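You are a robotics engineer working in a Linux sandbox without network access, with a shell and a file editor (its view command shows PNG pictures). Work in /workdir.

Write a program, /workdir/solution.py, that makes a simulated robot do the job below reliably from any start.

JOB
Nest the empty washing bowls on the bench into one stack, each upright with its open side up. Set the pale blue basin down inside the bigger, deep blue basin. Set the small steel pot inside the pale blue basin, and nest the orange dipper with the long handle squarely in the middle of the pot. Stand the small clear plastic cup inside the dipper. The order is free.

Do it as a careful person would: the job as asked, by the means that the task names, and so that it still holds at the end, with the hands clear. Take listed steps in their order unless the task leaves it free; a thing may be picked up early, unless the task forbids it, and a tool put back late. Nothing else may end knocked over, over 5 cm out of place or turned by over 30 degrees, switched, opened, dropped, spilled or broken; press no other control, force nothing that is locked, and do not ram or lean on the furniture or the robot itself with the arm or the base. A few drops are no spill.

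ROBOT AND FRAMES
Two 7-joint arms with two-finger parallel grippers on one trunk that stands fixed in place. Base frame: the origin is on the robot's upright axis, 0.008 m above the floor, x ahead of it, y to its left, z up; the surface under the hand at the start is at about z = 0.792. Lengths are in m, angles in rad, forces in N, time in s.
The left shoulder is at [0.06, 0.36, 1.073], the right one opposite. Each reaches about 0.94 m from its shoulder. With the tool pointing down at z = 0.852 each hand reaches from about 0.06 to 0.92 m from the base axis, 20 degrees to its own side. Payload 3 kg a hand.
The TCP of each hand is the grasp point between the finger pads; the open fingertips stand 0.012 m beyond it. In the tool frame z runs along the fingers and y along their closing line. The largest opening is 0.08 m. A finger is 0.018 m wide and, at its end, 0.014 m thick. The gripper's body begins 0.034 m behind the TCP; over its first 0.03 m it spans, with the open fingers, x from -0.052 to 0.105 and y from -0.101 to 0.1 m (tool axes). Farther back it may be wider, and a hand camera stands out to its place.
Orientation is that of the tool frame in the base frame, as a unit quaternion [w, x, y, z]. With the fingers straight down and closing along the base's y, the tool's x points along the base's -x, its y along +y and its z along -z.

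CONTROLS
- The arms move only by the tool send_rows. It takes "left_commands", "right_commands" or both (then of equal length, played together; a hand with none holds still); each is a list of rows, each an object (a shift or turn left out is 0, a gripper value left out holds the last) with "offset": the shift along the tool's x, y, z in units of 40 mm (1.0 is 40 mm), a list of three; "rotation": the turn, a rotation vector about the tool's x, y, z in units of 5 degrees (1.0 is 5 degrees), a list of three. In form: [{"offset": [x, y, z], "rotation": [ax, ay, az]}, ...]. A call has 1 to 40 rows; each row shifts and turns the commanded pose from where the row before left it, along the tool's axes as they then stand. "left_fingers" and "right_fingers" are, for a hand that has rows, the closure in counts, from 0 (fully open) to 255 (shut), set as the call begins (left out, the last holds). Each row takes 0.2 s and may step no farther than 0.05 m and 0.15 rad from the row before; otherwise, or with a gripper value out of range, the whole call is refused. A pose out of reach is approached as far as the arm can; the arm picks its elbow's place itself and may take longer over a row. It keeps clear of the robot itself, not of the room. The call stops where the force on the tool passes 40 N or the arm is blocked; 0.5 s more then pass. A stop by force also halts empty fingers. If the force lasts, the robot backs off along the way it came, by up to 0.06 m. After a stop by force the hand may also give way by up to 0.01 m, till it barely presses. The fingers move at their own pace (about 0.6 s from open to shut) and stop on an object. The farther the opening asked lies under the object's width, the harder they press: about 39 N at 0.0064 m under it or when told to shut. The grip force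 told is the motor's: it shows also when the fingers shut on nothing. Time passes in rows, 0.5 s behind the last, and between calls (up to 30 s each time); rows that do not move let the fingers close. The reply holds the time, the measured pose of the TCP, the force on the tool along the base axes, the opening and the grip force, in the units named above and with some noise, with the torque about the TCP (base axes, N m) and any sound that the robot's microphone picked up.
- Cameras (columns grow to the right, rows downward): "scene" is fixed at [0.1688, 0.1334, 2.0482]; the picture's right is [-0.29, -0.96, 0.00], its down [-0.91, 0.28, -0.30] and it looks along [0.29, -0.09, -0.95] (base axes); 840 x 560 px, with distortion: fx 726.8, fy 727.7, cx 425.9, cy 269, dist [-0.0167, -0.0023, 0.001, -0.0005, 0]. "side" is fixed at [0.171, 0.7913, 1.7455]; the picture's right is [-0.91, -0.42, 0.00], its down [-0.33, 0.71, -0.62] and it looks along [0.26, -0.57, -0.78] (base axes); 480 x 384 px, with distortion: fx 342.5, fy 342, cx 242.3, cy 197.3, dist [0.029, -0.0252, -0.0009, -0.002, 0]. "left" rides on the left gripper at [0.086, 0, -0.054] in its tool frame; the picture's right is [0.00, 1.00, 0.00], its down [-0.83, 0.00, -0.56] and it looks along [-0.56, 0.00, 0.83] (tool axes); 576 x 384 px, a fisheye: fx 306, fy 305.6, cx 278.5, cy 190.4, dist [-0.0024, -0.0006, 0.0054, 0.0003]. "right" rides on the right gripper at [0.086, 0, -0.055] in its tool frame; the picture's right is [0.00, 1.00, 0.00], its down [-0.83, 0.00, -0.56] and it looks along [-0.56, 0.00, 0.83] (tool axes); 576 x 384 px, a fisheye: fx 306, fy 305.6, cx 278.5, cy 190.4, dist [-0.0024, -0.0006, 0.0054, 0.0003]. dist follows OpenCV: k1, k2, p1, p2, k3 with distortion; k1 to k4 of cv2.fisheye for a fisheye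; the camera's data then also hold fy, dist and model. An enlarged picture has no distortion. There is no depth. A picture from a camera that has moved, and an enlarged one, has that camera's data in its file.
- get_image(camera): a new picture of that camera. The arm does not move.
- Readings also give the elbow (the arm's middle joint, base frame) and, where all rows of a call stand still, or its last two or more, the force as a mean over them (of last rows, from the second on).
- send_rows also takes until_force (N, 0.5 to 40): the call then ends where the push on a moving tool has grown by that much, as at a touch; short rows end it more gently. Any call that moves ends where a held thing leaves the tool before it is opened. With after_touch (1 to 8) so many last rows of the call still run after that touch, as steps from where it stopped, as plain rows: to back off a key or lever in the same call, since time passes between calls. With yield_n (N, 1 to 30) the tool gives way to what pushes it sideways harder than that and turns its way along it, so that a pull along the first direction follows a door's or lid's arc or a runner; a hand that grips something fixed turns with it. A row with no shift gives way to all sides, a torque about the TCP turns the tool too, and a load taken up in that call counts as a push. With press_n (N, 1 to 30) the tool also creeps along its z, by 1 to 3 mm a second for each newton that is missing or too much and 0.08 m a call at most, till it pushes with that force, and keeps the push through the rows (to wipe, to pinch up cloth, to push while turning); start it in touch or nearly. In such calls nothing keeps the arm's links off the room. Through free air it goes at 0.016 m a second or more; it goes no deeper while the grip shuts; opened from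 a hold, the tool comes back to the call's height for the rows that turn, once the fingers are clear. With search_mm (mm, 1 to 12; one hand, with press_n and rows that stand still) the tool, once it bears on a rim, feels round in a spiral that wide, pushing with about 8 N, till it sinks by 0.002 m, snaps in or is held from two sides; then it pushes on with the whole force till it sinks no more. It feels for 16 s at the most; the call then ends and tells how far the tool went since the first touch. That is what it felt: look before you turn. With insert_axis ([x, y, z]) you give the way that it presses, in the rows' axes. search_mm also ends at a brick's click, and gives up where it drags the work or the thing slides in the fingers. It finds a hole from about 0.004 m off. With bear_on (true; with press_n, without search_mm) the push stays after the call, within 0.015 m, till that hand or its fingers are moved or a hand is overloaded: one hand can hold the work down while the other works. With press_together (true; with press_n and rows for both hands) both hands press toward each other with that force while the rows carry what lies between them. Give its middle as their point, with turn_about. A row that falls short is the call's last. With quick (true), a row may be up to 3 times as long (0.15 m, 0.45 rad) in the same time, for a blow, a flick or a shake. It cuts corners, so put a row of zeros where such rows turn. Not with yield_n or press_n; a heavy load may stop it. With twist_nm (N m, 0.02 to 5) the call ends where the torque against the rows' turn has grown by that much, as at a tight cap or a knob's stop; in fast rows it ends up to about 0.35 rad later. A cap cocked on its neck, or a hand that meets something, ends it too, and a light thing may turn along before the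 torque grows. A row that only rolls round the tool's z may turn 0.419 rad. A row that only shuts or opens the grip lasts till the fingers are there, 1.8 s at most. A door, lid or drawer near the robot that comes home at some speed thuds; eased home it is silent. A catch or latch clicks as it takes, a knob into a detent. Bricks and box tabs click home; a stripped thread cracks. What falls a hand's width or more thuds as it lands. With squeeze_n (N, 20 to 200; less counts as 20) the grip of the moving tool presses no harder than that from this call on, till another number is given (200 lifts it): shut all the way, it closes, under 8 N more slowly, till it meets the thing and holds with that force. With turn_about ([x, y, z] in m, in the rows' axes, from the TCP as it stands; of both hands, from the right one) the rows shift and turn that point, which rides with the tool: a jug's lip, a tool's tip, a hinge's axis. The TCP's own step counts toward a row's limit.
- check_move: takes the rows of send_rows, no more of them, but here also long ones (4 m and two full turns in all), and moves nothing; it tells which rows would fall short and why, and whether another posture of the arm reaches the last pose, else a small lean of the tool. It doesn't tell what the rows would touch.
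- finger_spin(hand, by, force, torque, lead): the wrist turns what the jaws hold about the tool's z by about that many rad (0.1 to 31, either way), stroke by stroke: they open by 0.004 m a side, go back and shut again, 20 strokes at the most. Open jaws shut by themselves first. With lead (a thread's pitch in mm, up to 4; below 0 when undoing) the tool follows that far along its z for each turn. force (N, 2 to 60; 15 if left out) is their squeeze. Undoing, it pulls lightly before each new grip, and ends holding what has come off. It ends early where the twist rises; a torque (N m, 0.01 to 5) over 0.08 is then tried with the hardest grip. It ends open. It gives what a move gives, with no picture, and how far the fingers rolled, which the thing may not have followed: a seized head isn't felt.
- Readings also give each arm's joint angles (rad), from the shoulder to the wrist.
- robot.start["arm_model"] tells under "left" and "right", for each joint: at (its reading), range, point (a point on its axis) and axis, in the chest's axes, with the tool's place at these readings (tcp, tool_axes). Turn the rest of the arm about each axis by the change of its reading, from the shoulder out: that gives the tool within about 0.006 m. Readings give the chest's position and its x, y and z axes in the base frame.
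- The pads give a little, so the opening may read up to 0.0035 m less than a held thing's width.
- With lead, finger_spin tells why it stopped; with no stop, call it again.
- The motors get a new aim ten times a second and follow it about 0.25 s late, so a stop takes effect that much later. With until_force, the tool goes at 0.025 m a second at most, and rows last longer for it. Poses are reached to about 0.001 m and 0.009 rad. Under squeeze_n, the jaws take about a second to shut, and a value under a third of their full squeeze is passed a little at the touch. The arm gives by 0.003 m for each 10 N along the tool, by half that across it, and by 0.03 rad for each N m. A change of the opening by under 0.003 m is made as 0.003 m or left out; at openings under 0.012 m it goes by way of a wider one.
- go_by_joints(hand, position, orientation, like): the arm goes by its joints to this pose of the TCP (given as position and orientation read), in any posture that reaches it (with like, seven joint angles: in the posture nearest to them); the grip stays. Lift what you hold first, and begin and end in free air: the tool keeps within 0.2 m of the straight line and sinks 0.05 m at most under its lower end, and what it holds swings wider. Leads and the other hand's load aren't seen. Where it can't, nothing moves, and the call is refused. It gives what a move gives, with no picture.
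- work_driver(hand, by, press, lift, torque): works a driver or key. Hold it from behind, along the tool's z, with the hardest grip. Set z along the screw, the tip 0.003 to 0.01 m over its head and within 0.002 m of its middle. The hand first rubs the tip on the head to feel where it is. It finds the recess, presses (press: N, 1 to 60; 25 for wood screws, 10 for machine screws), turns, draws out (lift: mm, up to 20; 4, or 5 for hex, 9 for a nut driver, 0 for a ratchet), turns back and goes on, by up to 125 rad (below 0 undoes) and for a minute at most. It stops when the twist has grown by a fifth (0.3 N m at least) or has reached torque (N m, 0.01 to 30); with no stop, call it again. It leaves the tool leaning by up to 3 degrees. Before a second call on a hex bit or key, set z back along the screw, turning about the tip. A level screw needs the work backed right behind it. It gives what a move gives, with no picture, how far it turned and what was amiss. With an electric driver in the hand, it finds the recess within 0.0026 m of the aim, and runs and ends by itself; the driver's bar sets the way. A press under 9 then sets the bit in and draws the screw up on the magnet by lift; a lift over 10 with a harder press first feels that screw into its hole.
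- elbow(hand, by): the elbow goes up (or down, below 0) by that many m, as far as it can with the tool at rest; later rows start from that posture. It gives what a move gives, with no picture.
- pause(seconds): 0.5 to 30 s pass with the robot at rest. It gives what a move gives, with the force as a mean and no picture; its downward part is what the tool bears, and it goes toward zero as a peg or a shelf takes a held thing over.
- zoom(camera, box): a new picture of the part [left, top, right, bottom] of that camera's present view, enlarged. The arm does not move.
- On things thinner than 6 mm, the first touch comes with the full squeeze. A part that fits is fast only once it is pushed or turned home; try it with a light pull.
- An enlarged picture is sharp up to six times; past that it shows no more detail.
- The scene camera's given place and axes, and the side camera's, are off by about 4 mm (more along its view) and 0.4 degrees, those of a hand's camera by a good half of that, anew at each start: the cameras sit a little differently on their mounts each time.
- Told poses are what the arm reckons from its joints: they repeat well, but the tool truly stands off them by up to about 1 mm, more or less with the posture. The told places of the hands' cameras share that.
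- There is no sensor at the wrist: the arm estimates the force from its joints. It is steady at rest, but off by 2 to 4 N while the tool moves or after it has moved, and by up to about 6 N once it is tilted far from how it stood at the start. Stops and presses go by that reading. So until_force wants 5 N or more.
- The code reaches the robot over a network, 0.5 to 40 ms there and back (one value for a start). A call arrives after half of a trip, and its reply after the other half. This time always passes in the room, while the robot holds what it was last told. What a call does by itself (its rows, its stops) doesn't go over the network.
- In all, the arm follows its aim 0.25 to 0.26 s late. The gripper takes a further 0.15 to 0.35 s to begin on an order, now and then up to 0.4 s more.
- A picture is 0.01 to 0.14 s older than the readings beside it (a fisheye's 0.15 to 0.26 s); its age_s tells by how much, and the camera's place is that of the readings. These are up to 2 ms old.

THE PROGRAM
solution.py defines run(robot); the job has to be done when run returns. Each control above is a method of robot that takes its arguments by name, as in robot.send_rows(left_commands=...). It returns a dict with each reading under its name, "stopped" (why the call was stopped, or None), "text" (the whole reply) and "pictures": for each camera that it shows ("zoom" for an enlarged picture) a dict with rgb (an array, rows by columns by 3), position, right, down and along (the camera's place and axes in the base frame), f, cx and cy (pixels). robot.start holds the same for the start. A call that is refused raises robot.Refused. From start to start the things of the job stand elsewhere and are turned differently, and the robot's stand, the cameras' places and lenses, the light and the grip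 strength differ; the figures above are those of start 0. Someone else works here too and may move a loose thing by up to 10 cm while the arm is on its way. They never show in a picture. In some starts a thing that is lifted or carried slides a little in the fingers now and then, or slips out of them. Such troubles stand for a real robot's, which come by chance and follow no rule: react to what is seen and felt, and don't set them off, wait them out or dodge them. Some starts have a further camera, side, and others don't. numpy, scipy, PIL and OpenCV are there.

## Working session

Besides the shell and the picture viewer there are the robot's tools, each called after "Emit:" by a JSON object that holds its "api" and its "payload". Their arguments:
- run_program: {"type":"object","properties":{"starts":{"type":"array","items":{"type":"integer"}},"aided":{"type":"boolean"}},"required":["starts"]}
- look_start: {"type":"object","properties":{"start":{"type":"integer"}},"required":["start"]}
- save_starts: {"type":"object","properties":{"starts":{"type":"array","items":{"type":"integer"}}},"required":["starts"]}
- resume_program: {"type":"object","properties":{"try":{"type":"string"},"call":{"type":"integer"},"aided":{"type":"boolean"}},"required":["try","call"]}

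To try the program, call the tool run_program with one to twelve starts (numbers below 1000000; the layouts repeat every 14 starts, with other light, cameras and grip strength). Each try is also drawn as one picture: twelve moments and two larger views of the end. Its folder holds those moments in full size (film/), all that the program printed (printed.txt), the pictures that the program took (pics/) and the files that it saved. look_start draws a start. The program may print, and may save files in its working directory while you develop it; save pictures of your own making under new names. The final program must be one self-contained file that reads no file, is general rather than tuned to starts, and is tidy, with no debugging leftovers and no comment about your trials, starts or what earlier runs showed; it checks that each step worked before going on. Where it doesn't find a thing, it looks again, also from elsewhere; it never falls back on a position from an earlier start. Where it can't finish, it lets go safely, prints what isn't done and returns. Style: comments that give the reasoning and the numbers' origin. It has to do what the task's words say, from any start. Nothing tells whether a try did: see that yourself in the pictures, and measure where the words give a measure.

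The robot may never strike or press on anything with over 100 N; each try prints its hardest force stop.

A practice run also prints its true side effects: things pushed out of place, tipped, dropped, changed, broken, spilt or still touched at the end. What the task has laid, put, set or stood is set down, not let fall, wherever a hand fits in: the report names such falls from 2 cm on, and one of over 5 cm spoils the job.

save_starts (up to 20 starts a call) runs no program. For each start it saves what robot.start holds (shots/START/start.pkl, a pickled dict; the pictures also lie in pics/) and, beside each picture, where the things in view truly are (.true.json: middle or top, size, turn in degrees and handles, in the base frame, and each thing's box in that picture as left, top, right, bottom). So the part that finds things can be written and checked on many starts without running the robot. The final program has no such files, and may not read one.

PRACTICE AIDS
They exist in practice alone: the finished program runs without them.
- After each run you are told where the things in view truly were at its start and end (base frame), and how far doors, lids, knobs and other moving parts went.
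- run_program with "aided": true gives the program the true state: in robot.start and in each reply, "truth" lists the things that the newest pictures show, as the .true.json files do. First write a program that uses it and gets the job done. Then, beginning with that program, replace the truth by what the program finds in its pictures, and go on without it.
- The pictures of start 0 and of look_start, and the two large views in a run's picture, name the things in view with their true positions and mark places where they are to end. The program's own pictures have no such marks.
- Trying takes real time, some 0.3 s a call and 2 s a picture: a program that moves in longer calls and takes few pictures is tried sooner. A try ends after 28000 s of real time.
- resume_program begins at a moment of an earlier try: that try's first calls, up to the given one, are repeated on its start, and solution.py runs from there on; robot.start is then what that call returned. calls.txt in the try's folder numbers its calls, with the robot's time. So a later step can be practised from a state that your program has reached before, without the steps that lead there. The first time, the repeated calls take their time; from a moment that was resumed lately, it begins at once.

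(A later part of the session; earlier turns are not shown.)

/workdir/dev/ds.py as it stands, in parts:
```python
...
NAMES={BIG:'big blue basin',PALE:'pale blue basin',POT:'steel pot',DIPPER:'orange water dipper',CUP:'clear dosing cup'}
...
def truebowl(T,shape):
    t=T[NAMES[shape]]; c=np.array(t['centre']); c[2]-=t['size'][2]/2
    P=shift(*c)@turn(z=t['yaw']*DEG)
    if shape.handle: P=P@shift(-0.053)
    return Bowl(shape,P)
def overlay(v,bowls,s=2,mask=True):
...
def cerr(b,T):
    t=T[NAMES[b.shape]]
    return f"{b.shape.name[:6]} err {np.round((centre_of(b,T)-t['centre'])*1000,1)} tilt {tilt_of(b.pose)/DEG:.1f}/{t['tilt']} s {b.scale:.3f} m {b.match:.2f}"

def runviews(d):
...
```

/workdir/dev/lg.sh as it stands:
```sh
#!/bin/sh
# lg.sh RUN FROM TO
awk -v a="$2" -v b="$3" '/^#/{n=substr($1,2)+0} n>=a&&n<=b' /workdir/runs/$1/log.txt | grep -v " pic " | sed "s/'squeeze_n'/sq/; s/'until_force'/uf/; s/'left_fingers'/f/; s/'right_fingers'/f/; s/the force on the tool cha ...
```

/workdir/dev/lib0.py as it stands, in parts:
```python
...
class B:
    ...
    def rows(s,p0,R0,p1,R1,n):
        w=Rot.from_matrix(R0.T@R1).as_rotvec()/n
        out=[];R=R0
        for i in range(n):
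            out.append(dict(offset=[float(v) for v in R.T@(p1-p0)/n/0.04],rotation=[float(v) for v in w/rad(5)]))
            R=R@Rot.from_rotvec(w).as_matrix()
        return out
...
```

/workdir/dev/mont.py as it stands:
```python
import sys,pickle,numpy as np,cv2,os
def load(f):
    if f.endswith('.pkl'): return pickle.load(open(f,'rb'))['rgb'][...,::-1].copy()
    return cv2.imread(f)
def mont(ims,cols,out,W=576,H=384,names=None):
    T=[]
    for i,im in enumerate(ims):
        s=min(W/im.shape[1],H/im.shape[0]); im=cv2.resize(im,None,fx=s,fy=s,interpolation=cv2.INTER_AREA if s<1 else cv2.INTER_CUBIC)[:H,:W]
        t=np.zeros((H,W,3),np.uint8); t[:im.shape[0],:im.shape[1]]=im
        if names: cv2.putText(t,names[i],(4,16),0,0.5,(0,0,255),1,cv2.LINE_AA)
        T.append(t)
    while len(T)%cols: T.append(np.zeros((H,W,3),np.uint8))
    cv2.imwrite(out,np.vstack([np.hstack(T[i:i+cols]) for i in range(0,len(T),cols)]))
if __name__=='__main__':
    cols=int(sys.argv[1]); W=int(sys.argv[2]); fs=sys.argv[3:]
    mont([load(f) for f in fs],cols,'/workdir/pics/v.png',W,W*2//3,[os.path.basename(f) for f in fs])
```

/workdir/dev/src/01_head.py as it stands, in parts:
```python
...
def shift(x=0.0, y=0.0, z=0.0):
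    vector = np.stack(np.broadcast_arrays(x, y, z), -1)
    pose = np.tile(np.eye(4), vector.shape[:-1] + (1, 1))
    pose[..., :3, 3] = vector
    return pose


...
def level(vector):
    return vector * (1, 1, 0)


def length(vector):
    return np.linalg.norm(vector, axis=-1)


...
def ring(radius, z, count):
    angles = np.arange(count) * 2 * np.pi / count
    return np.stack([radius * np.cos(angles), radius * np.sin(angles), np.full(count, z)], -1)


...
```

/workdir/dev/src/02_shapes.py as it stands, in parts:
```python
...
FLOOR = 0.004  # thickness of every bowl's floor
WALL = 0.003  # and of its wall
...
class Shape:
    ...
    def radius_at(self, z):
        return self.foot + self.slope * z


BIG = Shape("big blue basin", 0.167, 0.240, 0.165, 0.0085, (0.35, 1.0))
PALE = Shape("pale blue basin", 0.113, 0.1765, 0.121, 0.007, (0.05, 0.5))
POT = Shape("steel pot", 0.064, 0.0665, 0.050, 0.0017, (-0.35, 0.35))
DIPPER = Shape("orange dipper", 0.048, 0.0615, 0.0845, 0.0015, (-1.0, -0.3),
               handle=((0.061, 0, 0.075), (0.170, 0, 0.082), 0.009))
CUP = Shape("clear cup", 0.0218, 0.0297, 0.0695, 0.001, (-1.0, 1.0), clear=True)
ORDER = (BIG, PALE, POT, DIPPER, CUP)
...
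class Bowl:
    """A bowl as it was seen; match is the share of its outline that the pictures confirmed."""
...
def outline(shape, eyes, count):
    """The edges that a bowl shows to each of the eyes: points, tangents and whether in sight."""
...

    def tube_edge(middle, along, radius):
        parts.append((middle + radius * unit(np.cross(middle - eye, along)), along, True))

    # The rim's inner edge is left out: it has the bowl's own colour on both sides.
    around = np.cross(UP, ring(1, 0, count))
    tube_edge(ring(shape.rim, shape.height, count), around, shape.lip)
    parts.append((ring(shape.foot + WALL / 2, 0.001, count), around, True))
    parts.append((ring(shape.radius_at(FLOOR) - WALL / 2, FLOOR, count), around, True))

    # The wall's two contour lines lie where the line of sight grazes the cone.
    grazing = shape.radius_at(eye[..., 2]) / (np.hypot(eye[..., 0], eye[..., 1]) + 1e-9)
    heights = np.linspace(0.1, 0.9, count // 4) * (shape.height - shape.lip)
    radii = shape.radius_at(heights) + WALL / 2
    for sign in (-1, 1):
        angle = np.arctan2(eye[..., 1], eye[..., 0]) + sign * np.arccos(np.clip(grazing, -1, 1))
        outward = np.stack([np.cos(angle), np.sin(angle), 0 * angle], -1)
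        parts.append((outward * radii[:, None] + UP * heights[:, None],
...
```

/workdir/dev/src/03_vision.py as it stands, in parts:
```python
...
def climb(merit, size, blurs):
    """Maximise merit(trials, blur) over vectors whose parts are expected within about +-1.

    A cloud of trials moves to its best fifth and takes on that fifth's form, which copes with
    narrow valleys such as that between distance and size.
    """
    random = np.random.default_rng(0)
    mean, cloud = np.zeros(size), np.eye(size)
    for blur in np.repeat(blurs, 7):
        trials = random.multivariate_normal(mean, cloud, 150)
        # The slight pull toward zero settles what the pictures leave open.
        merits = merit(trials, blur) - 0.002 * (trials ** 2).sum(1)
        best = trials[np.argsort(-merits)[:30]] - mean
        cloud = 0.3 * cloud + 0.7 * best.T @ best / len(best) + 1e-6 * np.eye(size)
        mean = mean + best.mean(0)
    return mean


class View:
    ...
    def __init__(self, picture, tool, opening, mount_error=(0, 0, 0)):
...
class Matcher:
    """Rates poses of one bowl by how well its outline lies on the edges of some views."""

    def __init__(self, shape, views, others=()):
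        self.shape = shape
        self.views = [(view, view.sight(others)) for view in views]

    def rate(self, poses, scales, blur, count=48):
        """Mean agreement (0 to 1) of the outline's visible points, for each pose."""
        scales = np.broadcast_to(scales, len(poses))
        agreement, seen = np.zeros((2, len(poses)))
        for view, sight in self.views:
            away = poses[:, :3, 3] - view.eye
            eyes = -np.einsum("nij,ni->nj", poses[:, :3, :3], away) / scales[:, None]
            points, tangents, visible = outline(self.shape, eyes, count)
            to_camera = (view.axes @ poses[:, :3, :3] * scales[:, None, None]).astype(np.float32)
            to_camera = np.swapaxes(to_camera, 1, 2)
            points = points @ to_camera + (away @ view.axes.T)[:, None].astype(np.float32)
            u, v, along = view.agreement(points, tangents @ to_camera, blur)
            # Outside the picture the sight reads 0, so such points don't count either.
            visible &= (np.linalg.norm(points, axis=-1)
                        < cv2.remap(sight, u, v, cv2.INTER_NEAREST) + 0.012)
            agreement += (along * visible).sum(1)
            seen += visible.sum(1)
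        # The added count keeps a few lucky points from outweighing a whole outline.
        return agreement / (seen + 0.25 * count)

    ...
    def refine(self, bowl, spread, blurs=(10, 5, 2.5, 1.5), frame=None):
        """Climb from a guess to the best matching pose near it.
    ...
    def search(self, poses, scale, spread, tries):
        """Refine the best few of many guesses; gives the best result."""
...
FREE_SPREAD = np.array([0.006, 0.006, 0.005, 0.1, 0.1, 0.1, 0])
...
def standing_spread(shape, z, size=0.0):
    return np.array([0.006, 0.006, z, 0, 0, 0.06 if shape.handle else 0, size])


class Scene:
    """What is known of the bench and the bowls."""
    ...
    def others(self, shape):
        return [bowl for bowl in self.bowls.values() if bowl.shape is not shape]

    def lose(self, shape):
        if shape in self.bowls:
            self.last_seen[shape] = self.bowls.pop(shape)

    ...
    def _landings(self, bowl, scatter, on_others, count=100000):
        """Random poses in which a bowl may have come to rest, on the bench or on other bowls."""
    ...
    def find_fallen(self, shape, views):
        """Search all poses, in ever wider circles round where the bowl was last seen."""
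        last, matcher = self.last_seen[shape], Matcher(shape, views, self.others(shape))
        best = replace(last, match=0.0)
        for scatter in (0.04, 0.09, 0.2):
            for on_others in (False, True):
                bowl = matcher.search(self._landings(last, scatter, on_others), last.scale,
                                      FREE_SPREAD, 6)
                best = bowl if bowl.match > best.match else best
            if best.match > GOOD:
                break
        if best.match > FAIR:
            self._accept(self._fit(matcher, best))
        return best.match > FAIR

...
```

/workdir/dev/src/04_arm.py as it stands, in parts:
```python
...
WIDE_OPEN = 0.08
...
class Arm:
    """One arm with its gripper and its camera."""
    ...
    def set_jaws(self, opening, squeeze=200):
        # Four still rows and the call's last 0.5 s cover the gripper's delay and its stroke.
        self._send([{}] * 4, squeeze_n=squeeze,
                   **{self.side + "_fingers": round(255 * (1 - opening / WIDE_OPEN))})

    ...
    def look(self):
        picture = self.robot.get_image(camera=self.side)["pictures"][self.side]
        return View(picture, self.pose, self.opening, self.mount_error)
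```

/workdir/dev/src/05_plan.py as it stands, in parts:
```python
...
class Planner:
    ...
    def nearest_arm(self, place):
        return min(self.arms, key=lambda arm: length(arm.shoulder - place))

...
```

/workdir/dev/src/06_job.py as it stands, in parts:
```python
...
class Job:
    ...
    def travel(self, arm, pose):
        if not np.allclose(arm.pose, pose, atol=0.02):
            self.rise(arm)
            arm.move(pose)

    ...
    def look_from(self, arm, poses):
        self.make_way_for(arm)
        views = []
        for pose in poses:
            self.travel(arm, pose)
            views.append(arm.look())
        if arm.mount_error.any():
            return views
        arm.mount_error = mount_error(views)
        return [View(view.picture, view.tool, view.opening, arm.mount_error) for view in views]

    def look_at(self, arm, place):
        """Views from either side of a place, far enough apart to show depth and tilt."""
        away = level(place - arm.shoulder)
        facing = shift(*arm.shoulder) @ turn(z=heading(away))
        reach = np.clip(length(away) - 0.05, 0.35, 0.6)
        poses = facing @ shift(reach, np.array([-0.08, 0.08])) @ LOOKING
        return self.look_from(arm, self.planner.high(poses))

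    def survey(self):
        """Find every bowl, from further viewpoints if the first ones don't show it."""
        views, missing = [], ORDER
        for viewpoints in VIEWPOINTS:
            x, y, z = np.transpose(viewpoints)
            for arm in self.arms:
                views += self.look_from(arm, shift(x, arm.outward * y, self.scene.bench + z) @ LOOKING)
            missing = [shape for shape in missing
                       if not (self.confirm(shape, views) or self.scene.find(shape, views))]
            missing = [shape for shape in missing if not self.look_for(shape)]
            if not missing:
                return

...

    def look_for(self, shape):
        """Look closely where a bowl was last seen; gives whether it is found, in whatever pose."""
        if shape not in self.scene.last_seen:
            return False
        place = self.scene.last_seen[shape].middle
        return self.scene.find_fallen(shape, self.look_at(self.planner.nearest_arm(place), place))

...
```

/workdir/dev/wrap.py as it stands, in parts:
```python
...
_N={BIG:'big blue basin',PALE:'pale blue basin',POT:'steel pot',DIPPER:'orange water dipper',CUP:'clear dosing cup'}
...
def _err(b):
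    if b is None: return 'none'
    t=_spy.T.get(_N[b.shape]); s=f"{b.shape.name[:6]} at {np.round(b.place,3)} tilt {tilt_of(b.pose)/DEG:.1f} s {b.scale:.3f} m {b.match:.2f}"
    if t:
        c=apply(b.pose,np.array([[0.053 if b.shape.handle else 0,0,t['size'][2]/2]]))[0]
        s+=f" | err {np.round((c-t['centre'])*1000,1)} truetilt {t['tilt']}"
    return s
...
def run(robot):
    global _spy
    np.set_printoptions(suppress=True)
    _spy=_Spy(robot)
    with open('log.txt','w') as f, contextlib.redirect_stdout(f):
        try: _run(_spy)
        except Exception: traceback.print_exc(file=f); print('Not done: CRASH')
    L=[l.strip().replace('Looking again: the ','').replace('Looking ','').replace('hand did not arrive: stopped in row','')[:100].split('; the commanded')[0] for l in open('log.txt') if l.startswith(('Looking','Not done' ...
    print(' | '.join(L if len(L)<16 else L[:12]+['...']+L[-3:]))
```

```bash
cd /workdir/dev; cat > t11.py <<'EOF'
from ds import *
V=runviews('015_start23'); print(V.ns[-16:])
ns=[n for n in V.ns if 110<n<116]
vs=[V[n] for n in ns]; T=vs[-1].truth
print([v.truth[NAMES[CUP]]['centre'] for v in [V[n] for n in V.ns[-16:]]])
sc=Scene(); sc.bench=0.8009
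for sh in ORDER[:4]: sc.bowls[sh]=truebowl(T,sh)
sc.first_seen=dict(sc.bowls); sc.last_seen[CUP]=sc.first_seen[CUP]=Bowl(CUP,shift(0.49,0.56,0.95))
sc.find_fallen(CUP,vs); b=sc.bowls[CUP]; print(cerr(b,T))
b2=Matcher(CUP,vs,sc.others(CUP)).search(sc._landings(Bowl(CUP,shift(.69,.52,.98)),0.02,True,20000),1.0,FREE_SPREAD,3); print(cerr(b2,T))
mont([overlay(v,[b,b2],2) for v in vs]+[cv2.cvtColor((np.clip(np.linalg.norm(v.edges,axis=-1),0,1)*255).astype(np.uint8),8) for v in vs],2,'/workdir/pics/v.png',720,480)
EOF
python t11.py
```

```text
[89, 91, 96, 103, 105, 108, 110, 113, 115, 119, 121, 123, 126, 128, 131, 133]
[[0.426, 0.679, 0.834], [0.426, 0.679, 0.834], [0.426, 0.678, 0.864], [0.522, 0.62, 0.826], [0.522, 0.62, 0.826], [0.522, 0.62, 0.826], [0.522, 0.62, 0.826], [0.522, 0.62, 0.826], [0.522, 0.62, 0.826], [0.522, 0.62, 0.826], [0.522, 0.62, 0.826], [0.522, 0.62, 0.826], [0.522, 0.62, 0.826], [0.522, 0.62, 0.826], [0.522, 0.62, 0.826], [0.522, 0.62, 0.826]]
clear  err [  65.6 -313.7   -5.5] tilt 163.2/84 s 1.000 m 0.60
clear  err [ 182.5 -115.5  176.9] tilt 59.8/84 s 1.000 m 0.58
```

View /workdir/pics/v.png

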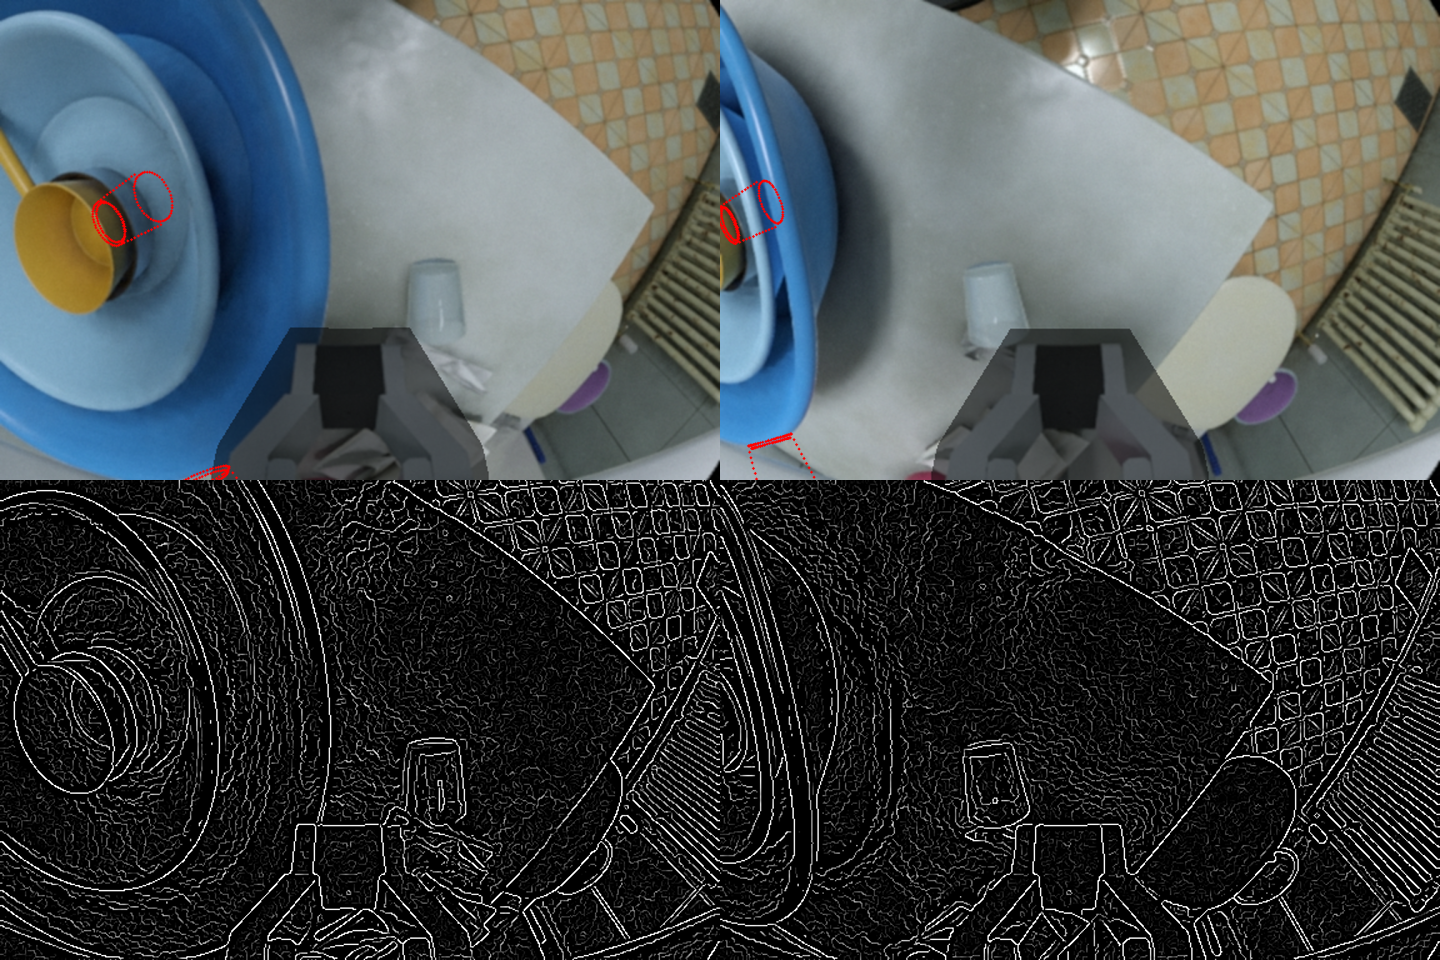

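```bash
cd /workdir/dev/src && python - <<'EOF'
p='02_shapes.py'; s=open(p).read()
s=s.replace('''    parts.append((ring(shape.radius_at(FLOOR) - WALL / 2, FLOOR, count), around, True))
''','''    if not shape.clear:  # through a clear wall, floor and foot show as one edge
        parts.append((ring(shape.radius_at(FLOOR) - WALL / 2, FLOOR, count), around, True))
''')
open(p,'w').write(s)
p='03_vision.py'; s=open(p).read()
s=s.replace('''    def __init__(self, shape, views, others=()):
        self.shape = shape
''','''    def __init__(self, shape, views, others, doubt=0.25):
        """So that a few lucky points don't outweigh a whole outline, every pose is charged with
        some points that don't match; doubt gives their number in rings."""
        self.shape, self.doubt = shape, doubt
''')
s=s.replace('''        # The added count keeps a few lucky points from outweighing a whole outline.
        return agreement / (seen + 0.25 * count)''','''        return agreement / (seen + self.doubt * count)''')
s=s.replace("last, matcher = self.last_seen[shape], Matcher(shape, views, self.others(shape))","last, matcher = self.last_seen[shape], Matcher(shape, views, self.others(shape), 1.5)")
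s=s.replace("self.last_seen[shape] = self.bowls.pop(shape)","self.last_seen.setdefault(shape, self.bowls.pop(shape))")
open(p,'w').write(s)
p='06_job.py'; s=open(p).read()
s=s.replace('''    def look_at(self, arm, place):
        """Views from either side of a place, far enough apart to show depth and tilt."""''','''    def look_at(self, arm, place, sides=(-0.08, 0.08)):
        """Views from either side of a place, far enough apart to show depth and tilt."""''')
s=s.replace("np.clip(length(away) - 0.05, 0.35, 0.6)","np.clip(length(away), 0.35, 0.63)").replace("np.array([-0.08, 0.08])","np.array(sides)")
s=s.replace("if not self.look_for(shape)]","if not self.look_for(shape, views)]").replace("def look_for(self, shape):","def look_for(self, shape, views):")
s=s.replace('''        return self.scene.find_fallen(shape, self.look_at(self.planner.nearest_arm(place), place))''','''        close = self.look_at(self.planner.nearest_arm(place), place, (-0.12, 0.0, 0.12))
        return self.scene.find_fallen(shape, views + close)''')
s=s.replace('''            self.travel(arm, pose)
            views.append(arm.look())''','''            self.travel(arm, pose)
            if arm.opening < 0.06:
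                arm.set_jaws(WIDE_OPEN)  # shut fingers stand in the middle of the view
            views.append(arm.look())''')
open(p,'w').write(s)
EOF
cat > ../drop.py <<'EOF'


# ---- development only: imitates slips at random rows while chosen things are carried ----
import zlib
MAX_STEPS=90
_DROP=dict(left={DIPPER:3,CUP:4},pending=None)
_send0=Arm._send; _init0=Job.__init__
def _init(self,robot):
    _init0(self,robot); _DROP['g']=np.random.default_rng(zlib.crc32(robot.start['pictures']['left']['rgb'].tobytes()))
Job.__init__=_init
_carry0=Job.carry
def _carry(self,end):
    sh=self.load.shape
    if _DROP['left'].get(sh) and length(level(end[:3,3]-self.scene.bowls[BIG].place))<0.2:
        _DROP['left'][sh]-=1; _DROP['armed']=_DROP['g'].uniform(0.1,1.15); _DROP['shape']=sh
    _carry0(self,end)
Job.carry=_carry
def _send(self,rows,**k):
    if _DROP.get('armed') is None: return _send0(self,rows,**k)
    if _DROP['armed']>1: _DROP['armed']=(_DROP['armed']-1)*6; return _send0(self,rows,**k)
    n=max(0,int(_DROP['armed']*(len(rows)-3))); _DROP['armed']=None; _DROP['pending']=_DROP['shape']
    if n: _send0(self,rows[:n],**k)
    _send0(self,rows[n:n+4],squeeze_n=200,**{self.side+'_fingers':round(255*(1-min(0.08,self.opening+(0.024 if _DROP['shape'] is PALE else 0.013))/0.08))})
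    self.set_jaws(0)
    return 'forced'
Arm._send=_send
_survey0=Job.survey
def _survey(self):
    _survey0(self)
    sh=_DROP['pending']
    if sh:
        _DROP['pending']=None; t=_spy.T[_N[sh]]; b=_spy.T[_N[BIG]]; f=self.scene.bowls.get(sh)
        print(f"Looking #{_spy.n} {sh.name.split()[-1]} tilt {t['tilt']} r {np.hypot(*np.subtract(t['centre'],b['centre'])[:2]):.2f} up {t['centre'][2]-b['foot_top_z'][0]:.2f}", 'SEEN '+_err(f).split('tilt',1)[1].split('true')[0] if f else 'UNSEEN')
Job.survey=_survey
EOF
cd ..; sed -i "s/if l.startswith(('Looking','Not done'))\]/if l.startswith(('Looking','Not done')) and 'forced' not in l and not ('not in the fingers' in l and '_DROP' in globals())]/" wrap.py; cd ..; dev/build.sh wrap drop
```

```text
(no output)
```

Emit:
{"api": "run_program", "payload": {"starts": [27,28,29,30,31], "aided": true}}

```text
start 27: the program ran to its end; ended at 323 s after 154 calls; force stops 0; side effects: none; picture: runs/016_start27/film.png
truly, at the start (base frame, m): pale blue basin middle [0.593, -0.216, 0.865], turned -94.0 degrees; big blue basin middle [0.598, 0.255, 0.888], turned -94.0 degrees; steel pot middle [0.385, -0.05, 0.825], turned -94.0 degrees; orange water dipper middle [0.472, -0.502, 0.845], turned -21.0 degrees; clear dosing cup middle [0.429, 0.694, 0.834], turned -141.0 degrees; green spout cap middle [0.804, -0.362, 1.03], turned -104.0 degrees; conditioner bottle middle [0.898, 0.172, 1.56], turned -96.0 degrees
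truly, at the end (base frame, m): pale blue basin middle [0.601, 0.258, 0.868], turned -48.0 degrees; big blue basin middle [0.598, 0.255, 0.888], turned -94.0 degrees; steel pot middle [0.423, -0.483, 0.825], turned 90.0 degrees; orange water dipper middle [0.368, -0.229, 0.845], turned 135.0 degrees; clear dosing cup middle [0.429, 0.694, 0.834], turned -141.0 degrees; sponge middle [0.529, -0.662, 0.815]; crumpled tissue middle [0.633, 0.683, 0.805], its own corners [[0.637, 0.629, 0.823], [0.618, 0.609, 0.799], [0.644, 0.756, 0.799], [0.65, 0.753, 0.825]], 29% lying open
truly, parts that move: spray bottle trigger turns from 0 (shut) to 20 (open) degrees: -0 at the start, -0 to -0 on the way, -0 at the end; green bench drawer slides from 0 (shut) to 330 (open) mm: 0 at the start, 0 to 0 on the way, 0 at the end
#100 dipper tilt 50 r 0.11 up 0.11 SEEN  50.3 s 0.996 m 0.67 | err [-0.2 -0.1  0.2] | PUT orange dipper stand | PUT steel pot stand | Not done: the pale blue basin is not nested in the big blue basin. | Not done: the steel pot is not nested in the pale blue basin. | Not done: the orange dipper is not nested in the steel pot. | Not done: the clear cup is not nested in the orange dipper.

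start 28: the program ran to its end; ended at 568 s after 266 calls; force stops 0; side effects: dose cup tipped; dose cup was dropped, not set down; picture: runs/016_start28/film.png
truly, at the start (base frame, m): pale blue basin middle [0.619, -0.2, 0.857], turned -88.0 degrees; big blue basin middle [0.57, 0.268, 0.881], turned -88.0 degrees; steel pot middle [0.393, -0.059, 0.818], turned -88.0 degrees; orange water dipper middle [0.404, -0.342, 0.838], turned -88.0 degrees; clear dosing cup middle [0.375, 0.569, 0.827], turned 25.0 degrees; green spout cap middle [0.846, -0.321, 1.023], turned -98.0 degrees; toilet roll middle [0.916, 0.107, 1.5], turned -99.0 degrees; conditioner bottle middle [0.876, 0.246, 1.556], turned -89.0 degrees; cream cleaner middle [0.871, 0.373, 1.547], turned -85.0 degrees
truly, at the end (base frame, m): pale blue basin middle [0.573, 0.27, 0.861], turned -27.0 degrees; big blue basin middle [0.569, 0.267, 0.881], turned -87.0 degrees; steel pot middle [0.591, 0.29, 0.826], turned -74.0 degrees; orange water dipper middle [0.57, 0.241, 0.85], turned -115.0 degrees; clear dosing cup middle [0.494, 0.547, 0.819], turned 104.0 degrees; crumpled tissue middle [0.554, 0.723, 0.798], its own corners [[0.564, 0.67, 0.816], [0.548, 0.648, 0.792], [0.556, 0.797, 0.792], [0.563, 0.794, 0.818]], 29% lying open; sponge middle [0.607, -0.651, 0.808]
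truly, parts that move: green bench drawer slides from 0 (shut) to 330 (open) mm: 0 at the start, 0 to 0 on the way, 0 at the end; yellow bench drawer slides from 0 (shut) to 330 (open) mm: 0 at the start, 0 to 0 on the way, 0 at the end; spray bottle trigger turns from 0 (shut) to 20 (open) degrees: -0 at the start, -0 to -0 on the way, -0 at the end
orange dipper has been moved | #116 dipper tilt 22 r 0.22 up 0.16 SEEN  22.0 s 0.987 m 0.66 | err [-0.4 -0.1  3.2] | PUT orange dipper stand | #174 dipper tilt 30 r 0.43 up 0.03 SEEN  31.3 s 0.987 m 0.66 | err [ 0.2 -1.1 -1.2] | #207 dipper tilt 30 r 0.37 up 0.03 SEEN  29.8 s 0.987 m 0.66 | err [-0.7 -1.9  1.4] | #265 cup tilt 84 r 0.29 up 0.03 SEEN  76.8 s 1.002 m 0.52 | err [-250.3 -378.2  -19.8] | Not done: the clear cup is not nested in the orange dipper.

start 29: the program ran to its end; ended at 1605 s after 854 calls; force stops 0; side effects: dose cup tipped; dose cup was dropped, not set down; dipper was dropped, not set down; picture: runs/016_start29/film.png
truly, at the start (base frame, m): pale blue basin middle [0.65, -0.328, 0.868], turned -95.0 degrees; big blue basin middle [0.737, 0.19, 0.891], turned -4.0 degrees; steel pot middle [0.445, -0.158, 0.828], turned -95.0 degrees; orange water dipper middle [0.419, -0.44, 0.848], turned -95.0 degrees; clear dosing cup middle [0.64, 0.562, 0.837], turned 118.0 degrees
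truly, at the end (base frame, m): pale blue basin middle [0.733, 0.187, 0.872], turned -78.0 degrees; big blue basin middle [0.733, 0.187, 0.891], turned -4.0 degrees; steel pot middle [0.743, 0.224, 0.836], turned -81.0 degrees; orange water dipper middle [0.741, 0.17, 0.86], turned -90.0 degrees; clear dosing cup middle [0.684, 0.634, 0.829], turned 28.0 degrees; sponge middle [0.579, -0.773, 0.818]
truly, parts that move: green bench drawer slides from 0 (shut) to 330 (open) mm: 0 at the start, 0 to 0 on the way, 0 at the end; yellow bench drawer slides from 0 (shut) to 330 (open) mm: 0 at the start, 0 to 0 on the way, 0 at the end; spray bottle trigger turns from 0 (shut) to 20 (open) degrees: -0 at the start, -0 to -0 on the way, -0 at the end; blue bench drawer slides from 0 (shut) to 330 (open) mm: 0 at the start, 0 to 0 on the way, 0 at the end
PUT orange dipper stand | orange dipper is not where it was | PUT orange dipper stand | #165 dipper tilt 0 r 0.01 up 0.06 SEEN  0.0 s 0.990 m 0.69 | err [-2.1 -2.1  4.9] | #192 dipper tilt 0 r 0.01 up 0.06 SEEN  0.0 s 0.990 m 0.71 | err [-1.8 -3.   5.5] | #221 dipper tilt 0 r 0.01 up 0.06 SEEN  0.0 s 0.990 m 0.70 | err [-1.6 -3.   5.2] | #273 cup tilt 84 r 0.45 up 0.03 SEEN  0.0 s 0.988 m 0.60 | err [  40.3 -418.4   20.7] | clear cup is not where it was | clear cup is not where it was | clear cup is not where it was | again: no place for the orange dipper is within reach | again: no place for the orange dipper is within reach | ... | again: no place for the orange dipper is within reach | left  10 (left hand): the arm was blocked (forearm on something outside) | Not done: the clear cup is not nested in the orange dipper.

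start 30: the program ran to its end; ended at 431 s after 223 calls; force stops 0; side effects: dose cup was dropped, not set down; dipper was dropped, not set down; picture: runs/016_start30/film.png
truly, at the start (base frame, m): pale blue basin middle [0.646, -0.244, 0.862], turned -85.0 degrees; big blue basin middle [0.573, 0.222, 0.885], turned -85.0 degrees; steel pot middle [0.413, -0.115, 0.822], turned -85.0 degrees; orange water dipper middle [0.44, -0.397, 0.842], turned -85.0 degrees; clear dosing cup middle [0.471, 0.654, 0.831], turned 90.0 degrees
truly, at the end (base frame, m): pale blue basin middle [0.578, 0.218, 0.866], turned -42.0 degrees; big blue basin middle [0.573, 0.222, 0.885], turned -85.0 degrees; steel pot middle [0.6, 0.237, 0.83], turned -67.0 degrees; orange water dipper middle [0.554, 0.207, 0.854], turned -148.0 degrees; clear dosing cup middle [0.598, 0.237, 0.847], turned 90.0 degrees; crumpled tissue middle [0.522, 0.797, 0.803], its own corners [[0.534, 0.744, 0.82], [0.52, 0.721, 0.796], [0.52, 0.871, 0.796], [0.527, 0.868, 0.822]], 29% lying open
truly, parts that move: yellow bench drawer slides from 0 (shut) to 330 (open) mm: 0 at the start, 0 to 0 on the way, 0 at the end; green bench drawer slides from 0 (shut) to 330 (open) mm: 0 at the start, 0 to 0 on the way, 0 at the end
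#96 dipper tilt 0 r 0.02 up 0.06 SEEN  0.0 s 0.990 m 0.78 | err [ 1.3 -1.   2.9] | #123 dipper tilt 0 r 0.02 up 0.06 SEEN  0.0 s 0.990 m 0.77 | err [ 0.5 -0.3  2.9] | #150 dipper tilt 0 r 0.02 up 0.06 SEEN  0.0 s 0.990 m 0.78 | err [ 0.9 -0.6  3.1] | clear cup is not where it was | #222 cup tilt 0 r 0.03 up 0.05 SEEN  0.0 s 0.987 m 0.70 | err [ 0.9 -0.5  2.2]

start 31: the program ran to its end; ended at 284 s after 148 calls; force stops 0; side effects: none; picture: runs/016_start31/film.png
truly, at the start (base frame, m): pale blue basin middle [0.65, -0.141, 0.856], turned -86.0 degrees; big blue basin middle [0.526, 0.369, 0.879], turned -1.0 degrees; steel pot middle [0.419, -0.008, 0.817], turned -86.0 degrees; orange water dipper middle [0.441, -0.291, 0.837], turned -86.0 degrees; clear dosing cup middle [0.304, 0.786, 0.826], turned 54.0 degrees; green spout cap middle [0.881, -0.254, 1.022], turned -96.0 degrees
truly, at the end (base frame, m): pale blue basin middle [0.523, 0.365, 0.86], turned -102.0 degrees; big blue basin middle [0.526, 0.369, 0.879], turned -1.0 degrees; steel pot middle [0.437, -0.241, 0.817], turned -99.0 degrees; orange water dipper middle [0.484, -0.09, 0.837], turned -165.0 degrees; clear dosing cup middle [0.304, 0.786, 0.826], turned 54.0 degrees; crumpled tissue middle [0.552, 0.774, 0.797], its own corners [[0.564, 0.721, 0.815], [0.549, 0.698, 0.791], [0.552, 0.847, 0.791], [0.558, 0.845, 0.817]], 29% lying open; sponge middle [0.654, -0.592, 0.807]
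truly, parts that move: spray bottle trigger turns from 0 (shut) to 20 (open) degrees: -0 at the start, -0 to -0 on the way, -0 at the end; green bench drawer slides from 0 (shut) to 330 (open) mm: 0 at the start, 0 to 0 on the way, 0 at the end; blue bench drawer slides from 0 (shut) to 330 (open) mm: 0 at the start, 0 to 0 on the way, 0 at the end; yellow bench drawer slides from 0 (shut) to 330 (open) mm: 0 at the start, 0 to 0 on the way, 0 at the end
#94 dipper tilt 0 r 0.03 up 0.06 SEEN  0.0 s 0.991 m 0.74 | err [-1.1 -2.1  0.7] | PUT orange dipper stand | PUT steel pot stand | Not done: the pale blue basin is not nested in the big blue basin. | Not done: the steel pot is not nested in the pale blue basin. | Not done: the orange dipper is not nested in the steel pot. | Not done: the clear cup is not nested in the orange dipper.
```

```bash
cd /workdir; for s in 27 31; do echo == $s; grep -nE "(track|find|search|find_fallen) (pale|big|none)|^Looking" runs/016_start$s/log.txt | sed 's/  */ /g; s/truetilt/tt/' | cut -c1-135 | head -34; done
```

```text
== 27
12: find big bl at [0.599 0.255 0.8 ] tilt 0.0 s 1.003 m 0.74 | err [ 1.3 -0.2 1.1] tt 0 bench 0.8001 (0.8s)
14: find pale b at [ 0.596 -0.217 0.799] tilt 0.0 s 0.998 m 0.75 | err [ 2.6 -0.6 -0. ] tt 0 bench 0.7998 (0.8s)
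27: track pale b at [ 0.594 -0.218 0.799] tilt 0.0 s 0.998 m 0.71 | err [ 1.2 -1.7 -0.3] tt 0 (0.1s)
30: track pale b at [ 0.593 -0.216 0.8 ] tilt 0.0 s 0.998 m 0.74 | err [0.1 0.2 0.9] tt 0 (0.2s)
44: track big bl at [0.599 0.255 0.8 ] tilt 0.0 s 1.003 m 0.74 | err [ 1.3 -0.2 1.1] tt 0 (0.5s)
50: track big bl at [0.599 0.255 0.8 ] tilt 0.0 s 1.003 m 0.74 | err [ 1.3 -0.2 1.1] tt 0 (0.5s)
64: track big bl at [0.599 0.255 0.8 ] tilt 0.0 s 1.003 m 0.74 | err [ 1.3 -0.2 1.1] tt 0 (0.6s)
65: track pale b at [0.602 0.26 0.803] tilt 0.0 s 0.998 m 0.81 | err [ 0.6 -0.3 0.3] tt 0 (0.4s)
86: track pale b at [0.602 0.26 0.803] tilt 0.0 s 0.998 m 0.81 | err [ 0.6 -0.3 0.3] tt 0 (0.3s)
91: track pale b at [0.602 0.26 0.803] tilt 0.0 s 0.998 m 0.81 | err [ 0.6 -0.3 0.3] tt 0 (0.3s)
103: track big bl at [0.599 0.255 0.8 ] tilt 0.0 s 1.003 m 0.74 | err [ 1.3 -0.2 1.1] tt 0 (0.6s)
104: track pale b at [0.601 0.259 0.803] tilt 0.0 s 0.998 m 0.79 | err [ 0.4 -0.8 0.1] tt 0 (0.2s)
126:Looking again: the right hand did not arrive: forced
128:Looking again: the orange dipper is not in the fingers
140: track big bl at [0.599 0.255 0.799] tilt 0.0 s 1.003 m 0.73 | err [ 0.8 -0.2 0.1] tt 0 (0.5s)
142: track pale b at [0.607 0.255 0.787] tilt 0.0 s 0.998 m 0.59 | err [ 6.1 -5.2 -15.2] tt 0 (1.1s)
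144: find none bench 0.8001 (1.7s)
157:Looking #100 dipper tilt 50 r 0.11 up 0.11 SEEN 50.3 s 0.996 m 0.67 | err [-0.2 -0.1 0.2] 
185:Looking PUT orange dipper stand
220:Looking PUT steel pot stand
== 31
12: find big bl at [0.526 0.366 0.793] tilt 0.0 s 0.998 m 0.79 | err [-0.4 -2.6 3.3] tt 0 bench 0.7933 (0.8s)
14: find pale b at [ 0.651 -0.143 0.793] tilt 0.0 s 0.994 m 0.77 | err [ 0.9 -1.7 2.3] tt 0 bench 0.7930 (0.7s)
27: track pale b at [ 0.65 -0.144 0.794] tilt 0.0 s 0.994 m 0.64 | err [ 0.3 -2.5 3.6] tt 0 (0.1s)
30: track pale b at [ 0.649 -0.141 0.795] tilt 0.0 s 0.994 m 0.70 | err [-0.8 -0.3 4.1] tt 0 (0.3s)
44: track big bl at [0.526 0.366 0.793] tilt 0.0 s 0.998 m 0.79 | err [-0.4 -2.6 3.3] tt 0 (0.6s)
50: track big bl at [0.526 0.366 0.793] tilt 0.0 s 0.998 m 0.79 | err [-0.4 -2.6 3.3] tt 0 (0.5s)
64: track big bl at [0.526 0.366 0.793] tilt 0.0 s 0.998 m 0.79 | err [-0.4 -2.6 3.3] tt 0 (0.6s)
65: track pale b at [0.523 0.365 0.796] tilt 0.0 s 0.994 m 0.80 | err [-0.8 -2. 1.4] tt 0 (0.4s)
86: track pale b at [0.523 0.365 0.796] tilt 0.0 s 0.994 m 0.80 | err [-0.8 -2. 1.4] tt 0 (0.3s)
91: track pale b at [0.523 0.365 0.796] tilt 0.0 s 0.994 m 0.80 | err [-0.8 -2. 1.4] tt 0 (0.3s)
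103: track big bl at [0.526 0.366 0.793] tilt 0.0 s 0.998 m 0.79 | err [-0.4 -2.6 3.3] tt 0 (0.6s)
104: track pale b at [0.523 0.365 0.796] tilt 0.0 s 0.994 m 0.79 | err [-0.6 -2.3 1.6] tt 0 (0.2s)
129:Looking again: the left hand did not arrive: forced
131:Looking again: the orange dipper is not in the fingers
143: track big bl at [0.525 0.367 0.793] tilt 0.0 s 0.998 m 0.74 | err [-1.1 -2.3 2.6] tt 0 (0.5s)
145: track pale b at [0.525 0.366 0.781] tilt 0.0 s 0.994 m 0.62 | err [ 2.2 -1.5 -13.3] tt 0 (1.1s)
150:Looking #94 dipper tilt 0 r 0.03 up 0.06 SEEN 0.0 s 0.991 m 0.74 | err [-1.1 -2.1 0.7] 
178:Looking PUT orange dipper stand
212:Looking PUT steel pot stand
```

```bash
cd /workdir; dev/lg.sh 016_start28 250 266 | grep -E "clear|none" | cut -c1-140; echo; dev/lg.sh 016_start29 258 274 | grep -E "clear|none" | cut -c1-140; grep -nE "blocked" -B4 runs/016_start29/log.txt | sed 's/  */ /g' | cut -c1-170 | head -12
```

```text
 search clear at [0.481 0.545 0.793] tilt 0.0 s 1.002 m 0.38 | err [-13. -1.9 9.2] truetilt 84 (1.0s)
 find none bench 0.7930 (1.1s)
 search clear at [0.503 0.547 0.857] tilt 176.2 s 1.002 m 0.27 | err [11.3 1.2 3.4] truetilt 84 (6.1s)
 search clear at [0.375 0.42 0.934] tilt 82.6 s 1.002 m 0.30 | err [ -89.9 -145.8 119.6] truetilt 84 (3.4s)
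 search clear at [0.273 0.346 0.797] tilt 78.8 s 1.002 m 0.48 | err [-255.5 -204.8 -15.1] truetilt 84 (5.7s)
 search clear at [0.456 0.265 0.833] tilt 84.7 s 1.002 m 0.31 | err [ -4.1 -274.8 17.2] truetilt 84 (3.4s)
 search clear at [0.28 0.167 0.798] tilt 76.6 s 1.002 m 0.51 | err [-248.4 -380.7 -13.2] truetilt 84 (5.7s)
 search clear at [0.729 0.203 0.93 ] tilt 36.0 s 1.002 m 0.41 | err [ 254.8 -348.9 138.9] truetilt 84 (3.0s)
 find_fallen clear at [0.278 0.169 0.791] tilt 76.8 s 1.002 m 0.52 | err [-250.3 -378.2 -19.8] truetilt 84 (33.9s)
Not done: the clear cup is not nested in the orange dipper.

 look_at_load clear at [0.639 0.562 0.833] tilt 0.3 s 0.988 m 0.73 | err [-0.7 -0.1 1.4] truetilt 0 tcp r,z 0.0017 0.0624 (0.1s)
 look_at_load SETBACK the clear cup is not in the fingers
Looking again: the clear cup is not in the fingers
 search clear at [0.724 0.216 0.815] tilt 0.0 s 0.988 m 0.60 | err [ 40.3 -418.4 20.7] truetilt 84 (1.0s)
 find clear at [0.724 0.216 0.815] tilt 0.0 s 0.988 m 0.60 | err [ 40.3 -418.4 20.7] truetilt 84 bench 0.8066 (1.1s)
1123-#789 t1420.4 l n29 [0.844 0.245 1.086] F [-2.0, -2.6, 1.3] op 0.0798 0.1 
1124-#790 pic left
1125- search clear at [0.874 0.182 0.81 ] tilt 0.0 s 0.988 m 0.41 | err [ 190.2 -452. 15.6] truetilt 84 (0.1s)
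1126- track clear at [0.922 0.278 1.007] tilt 139.7 s 0.988 m 0.44 | err [ 217.3 -364.6 151. ] truetilt 84 UNSEEN (0.2s)
1127:#791 t1423.8 l n10 [0.853 0.248 1.01 ] F [-1.4, -0.9, 0.7] op 0.0798 0.1 STOP stopped in row 10 (left hand): the arm was blocked (forearm on something outside); the 
1128:Looking again: the left hand did not arrive: stopped in row 10 (left hand): the arm was blocked (forearm on something outside); the commanded pose is now the measure
```

```bash
cd /workdir/dev; cat > t13.py <<'EOF'
from ds import *
for r,lo,hi in (('016_start27',85,96),('016_start31',85,95)):
    V=runviews(r); ns=[n for n in V.ns if lo<=n<=hi][:4]; vs=[V[n] for n in ns]; T=vs[-1].truth; print(r,ns)
    oth=[truebowl(T,s) for s in (BIG,POT)]
    M=Matcher(PALE,vs,oth); g=replace(truebowl(T,PALE),scale=0.995)
    for bl in ((10,5,2.5,1.5),(5,2.5,1.5),(3,1.5),(2,1.5)):
        print(bl,cerr(M.refine(g,standing_spread(PALE,0.003),bl),T))
mont([overlay(v,[g],1) for v in vs[:2]]+[cv2.cvtColor((np.clip(np.linalg.norm(v.edges,axis=-1),0,1)*255).astype(np.uint8),8) for v in vs[:2]],2,'/workdir/pics/v.png')
EOF
python t13.py
```

```text
016_start27 [85, 87, 91, 93]
(10, 5, 2.5, 1.5) pale b err [  6.6  -6.1 -15.4] tilt 0.0/0 s 0.995 m 0.59
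(5, 2.5, 1.5) pale b err [  2.   -1.6 -10.8] tilt 0.0/0 s 0.995 m 0.54
(3, 1.5) pale b err [-0.  -0.1  2.6] tilt 0.0/0 s 0.995 m 0.59
(2, 1.5) pale b err [-0.  -0.1  2.6] tilt 0.0/0 s 0.995 m 0.59
016_start31 [87, 89, 92, 94]
(10, 5, 2.5, 1.5) pale b err [-1.2 -3.1  3.2] tilt 0.0/0 s 0.995 m 0.64
(5, 2.5, 1.5) pale b err [-0.9 -2.7  1. ] tilt 0.0/0 s 0.995 m 0.64
(3, 1.5) pale b err [-0.9 -2.7  1.2] tilt 0.0/0 s 0.995 m 0.64
(2, 1.5) pale b err [-0.9 -2.6  1.1] tilt 0.0/0 s 0.995 m 0.64
```

View /workdir/pics/v.png

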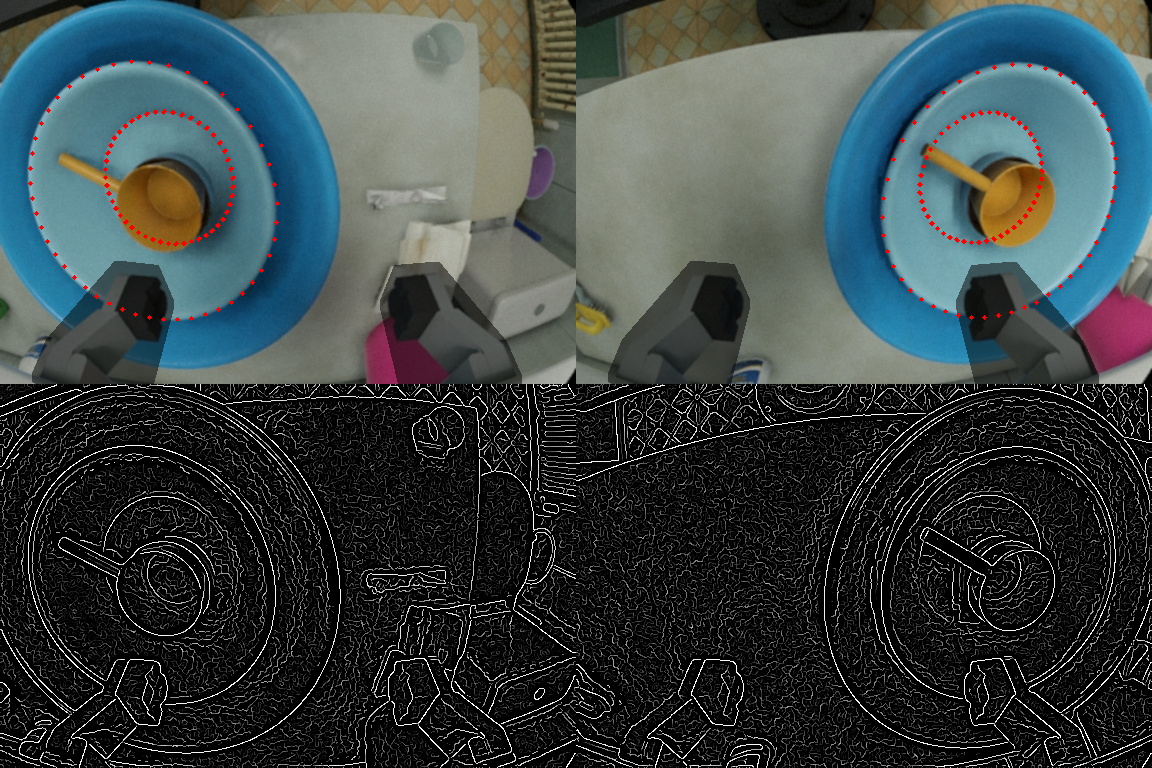

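```bash
cd /workdir/dev; cat > cupset.py <<'EOF'
from ds import *
def case(r,lo,hi):
    V=runviews(r); ns=[n for n in V.ns if lo<=n<=hi]; vs=[V[n] for n in ns]; T=vs[-1].truth
    sc=Scene(); sc.bench=T[NAMES[BIG]]['foot_top_z'][0]+0.001
    for sh in ORDER[:4]: sc.bowls[sh]=truebowl(T,sh)
    sc.first_seen=dict(sc.bowls); return sc,vs,T,ns
EOF
cat > t14.py <<'EOF'
from cupset import *
sc,vs,T,ns=case('016_start28',250,266); print(ns,[(v.truth[NAMES[CUP]]['centre'],v.truth[NAMES[CUP]]['tilt']) for v in vs])
ims=[overlay(v,[],1) for v in vs[-3:]]
sc,vs,T,ns=case('016_start29',262,273); print(ns,[(v.truth[NAMES[CUP]]['centre'],v.truth[NAMES[CUP]]['tilt']) for v in vs])
ims.append(overlay(vs[1],[Bowl(CUP,shift(.724,.216,.815),.988)],1))
mont(ims,2,'/workdir/pics/v.png')
EOF
python t14.py
```

```text
[251, 253, 256, 258, 261, 263, 265] [([0.494, 0.547, 0.819], 84), ([0.494, 0.547, 0.819], 84), ([0.494, 0.547, 0.819], 84), ([0.494, 0.547, 0.819], 84), ([0.494, 0.547, 0.819], 84), ([0.494, 0.547, 0.819], 84), ([0.494, 0.547, 0.819], 84)]
[266, 268, 271, 273] [([0.684, 0.634, 0.829], 84), ([0.684, 0.634, 0.829], 84), ([0.684, 0.634, 0.829], 84), ([0.684, 0.634, 0.829], 84)]
```

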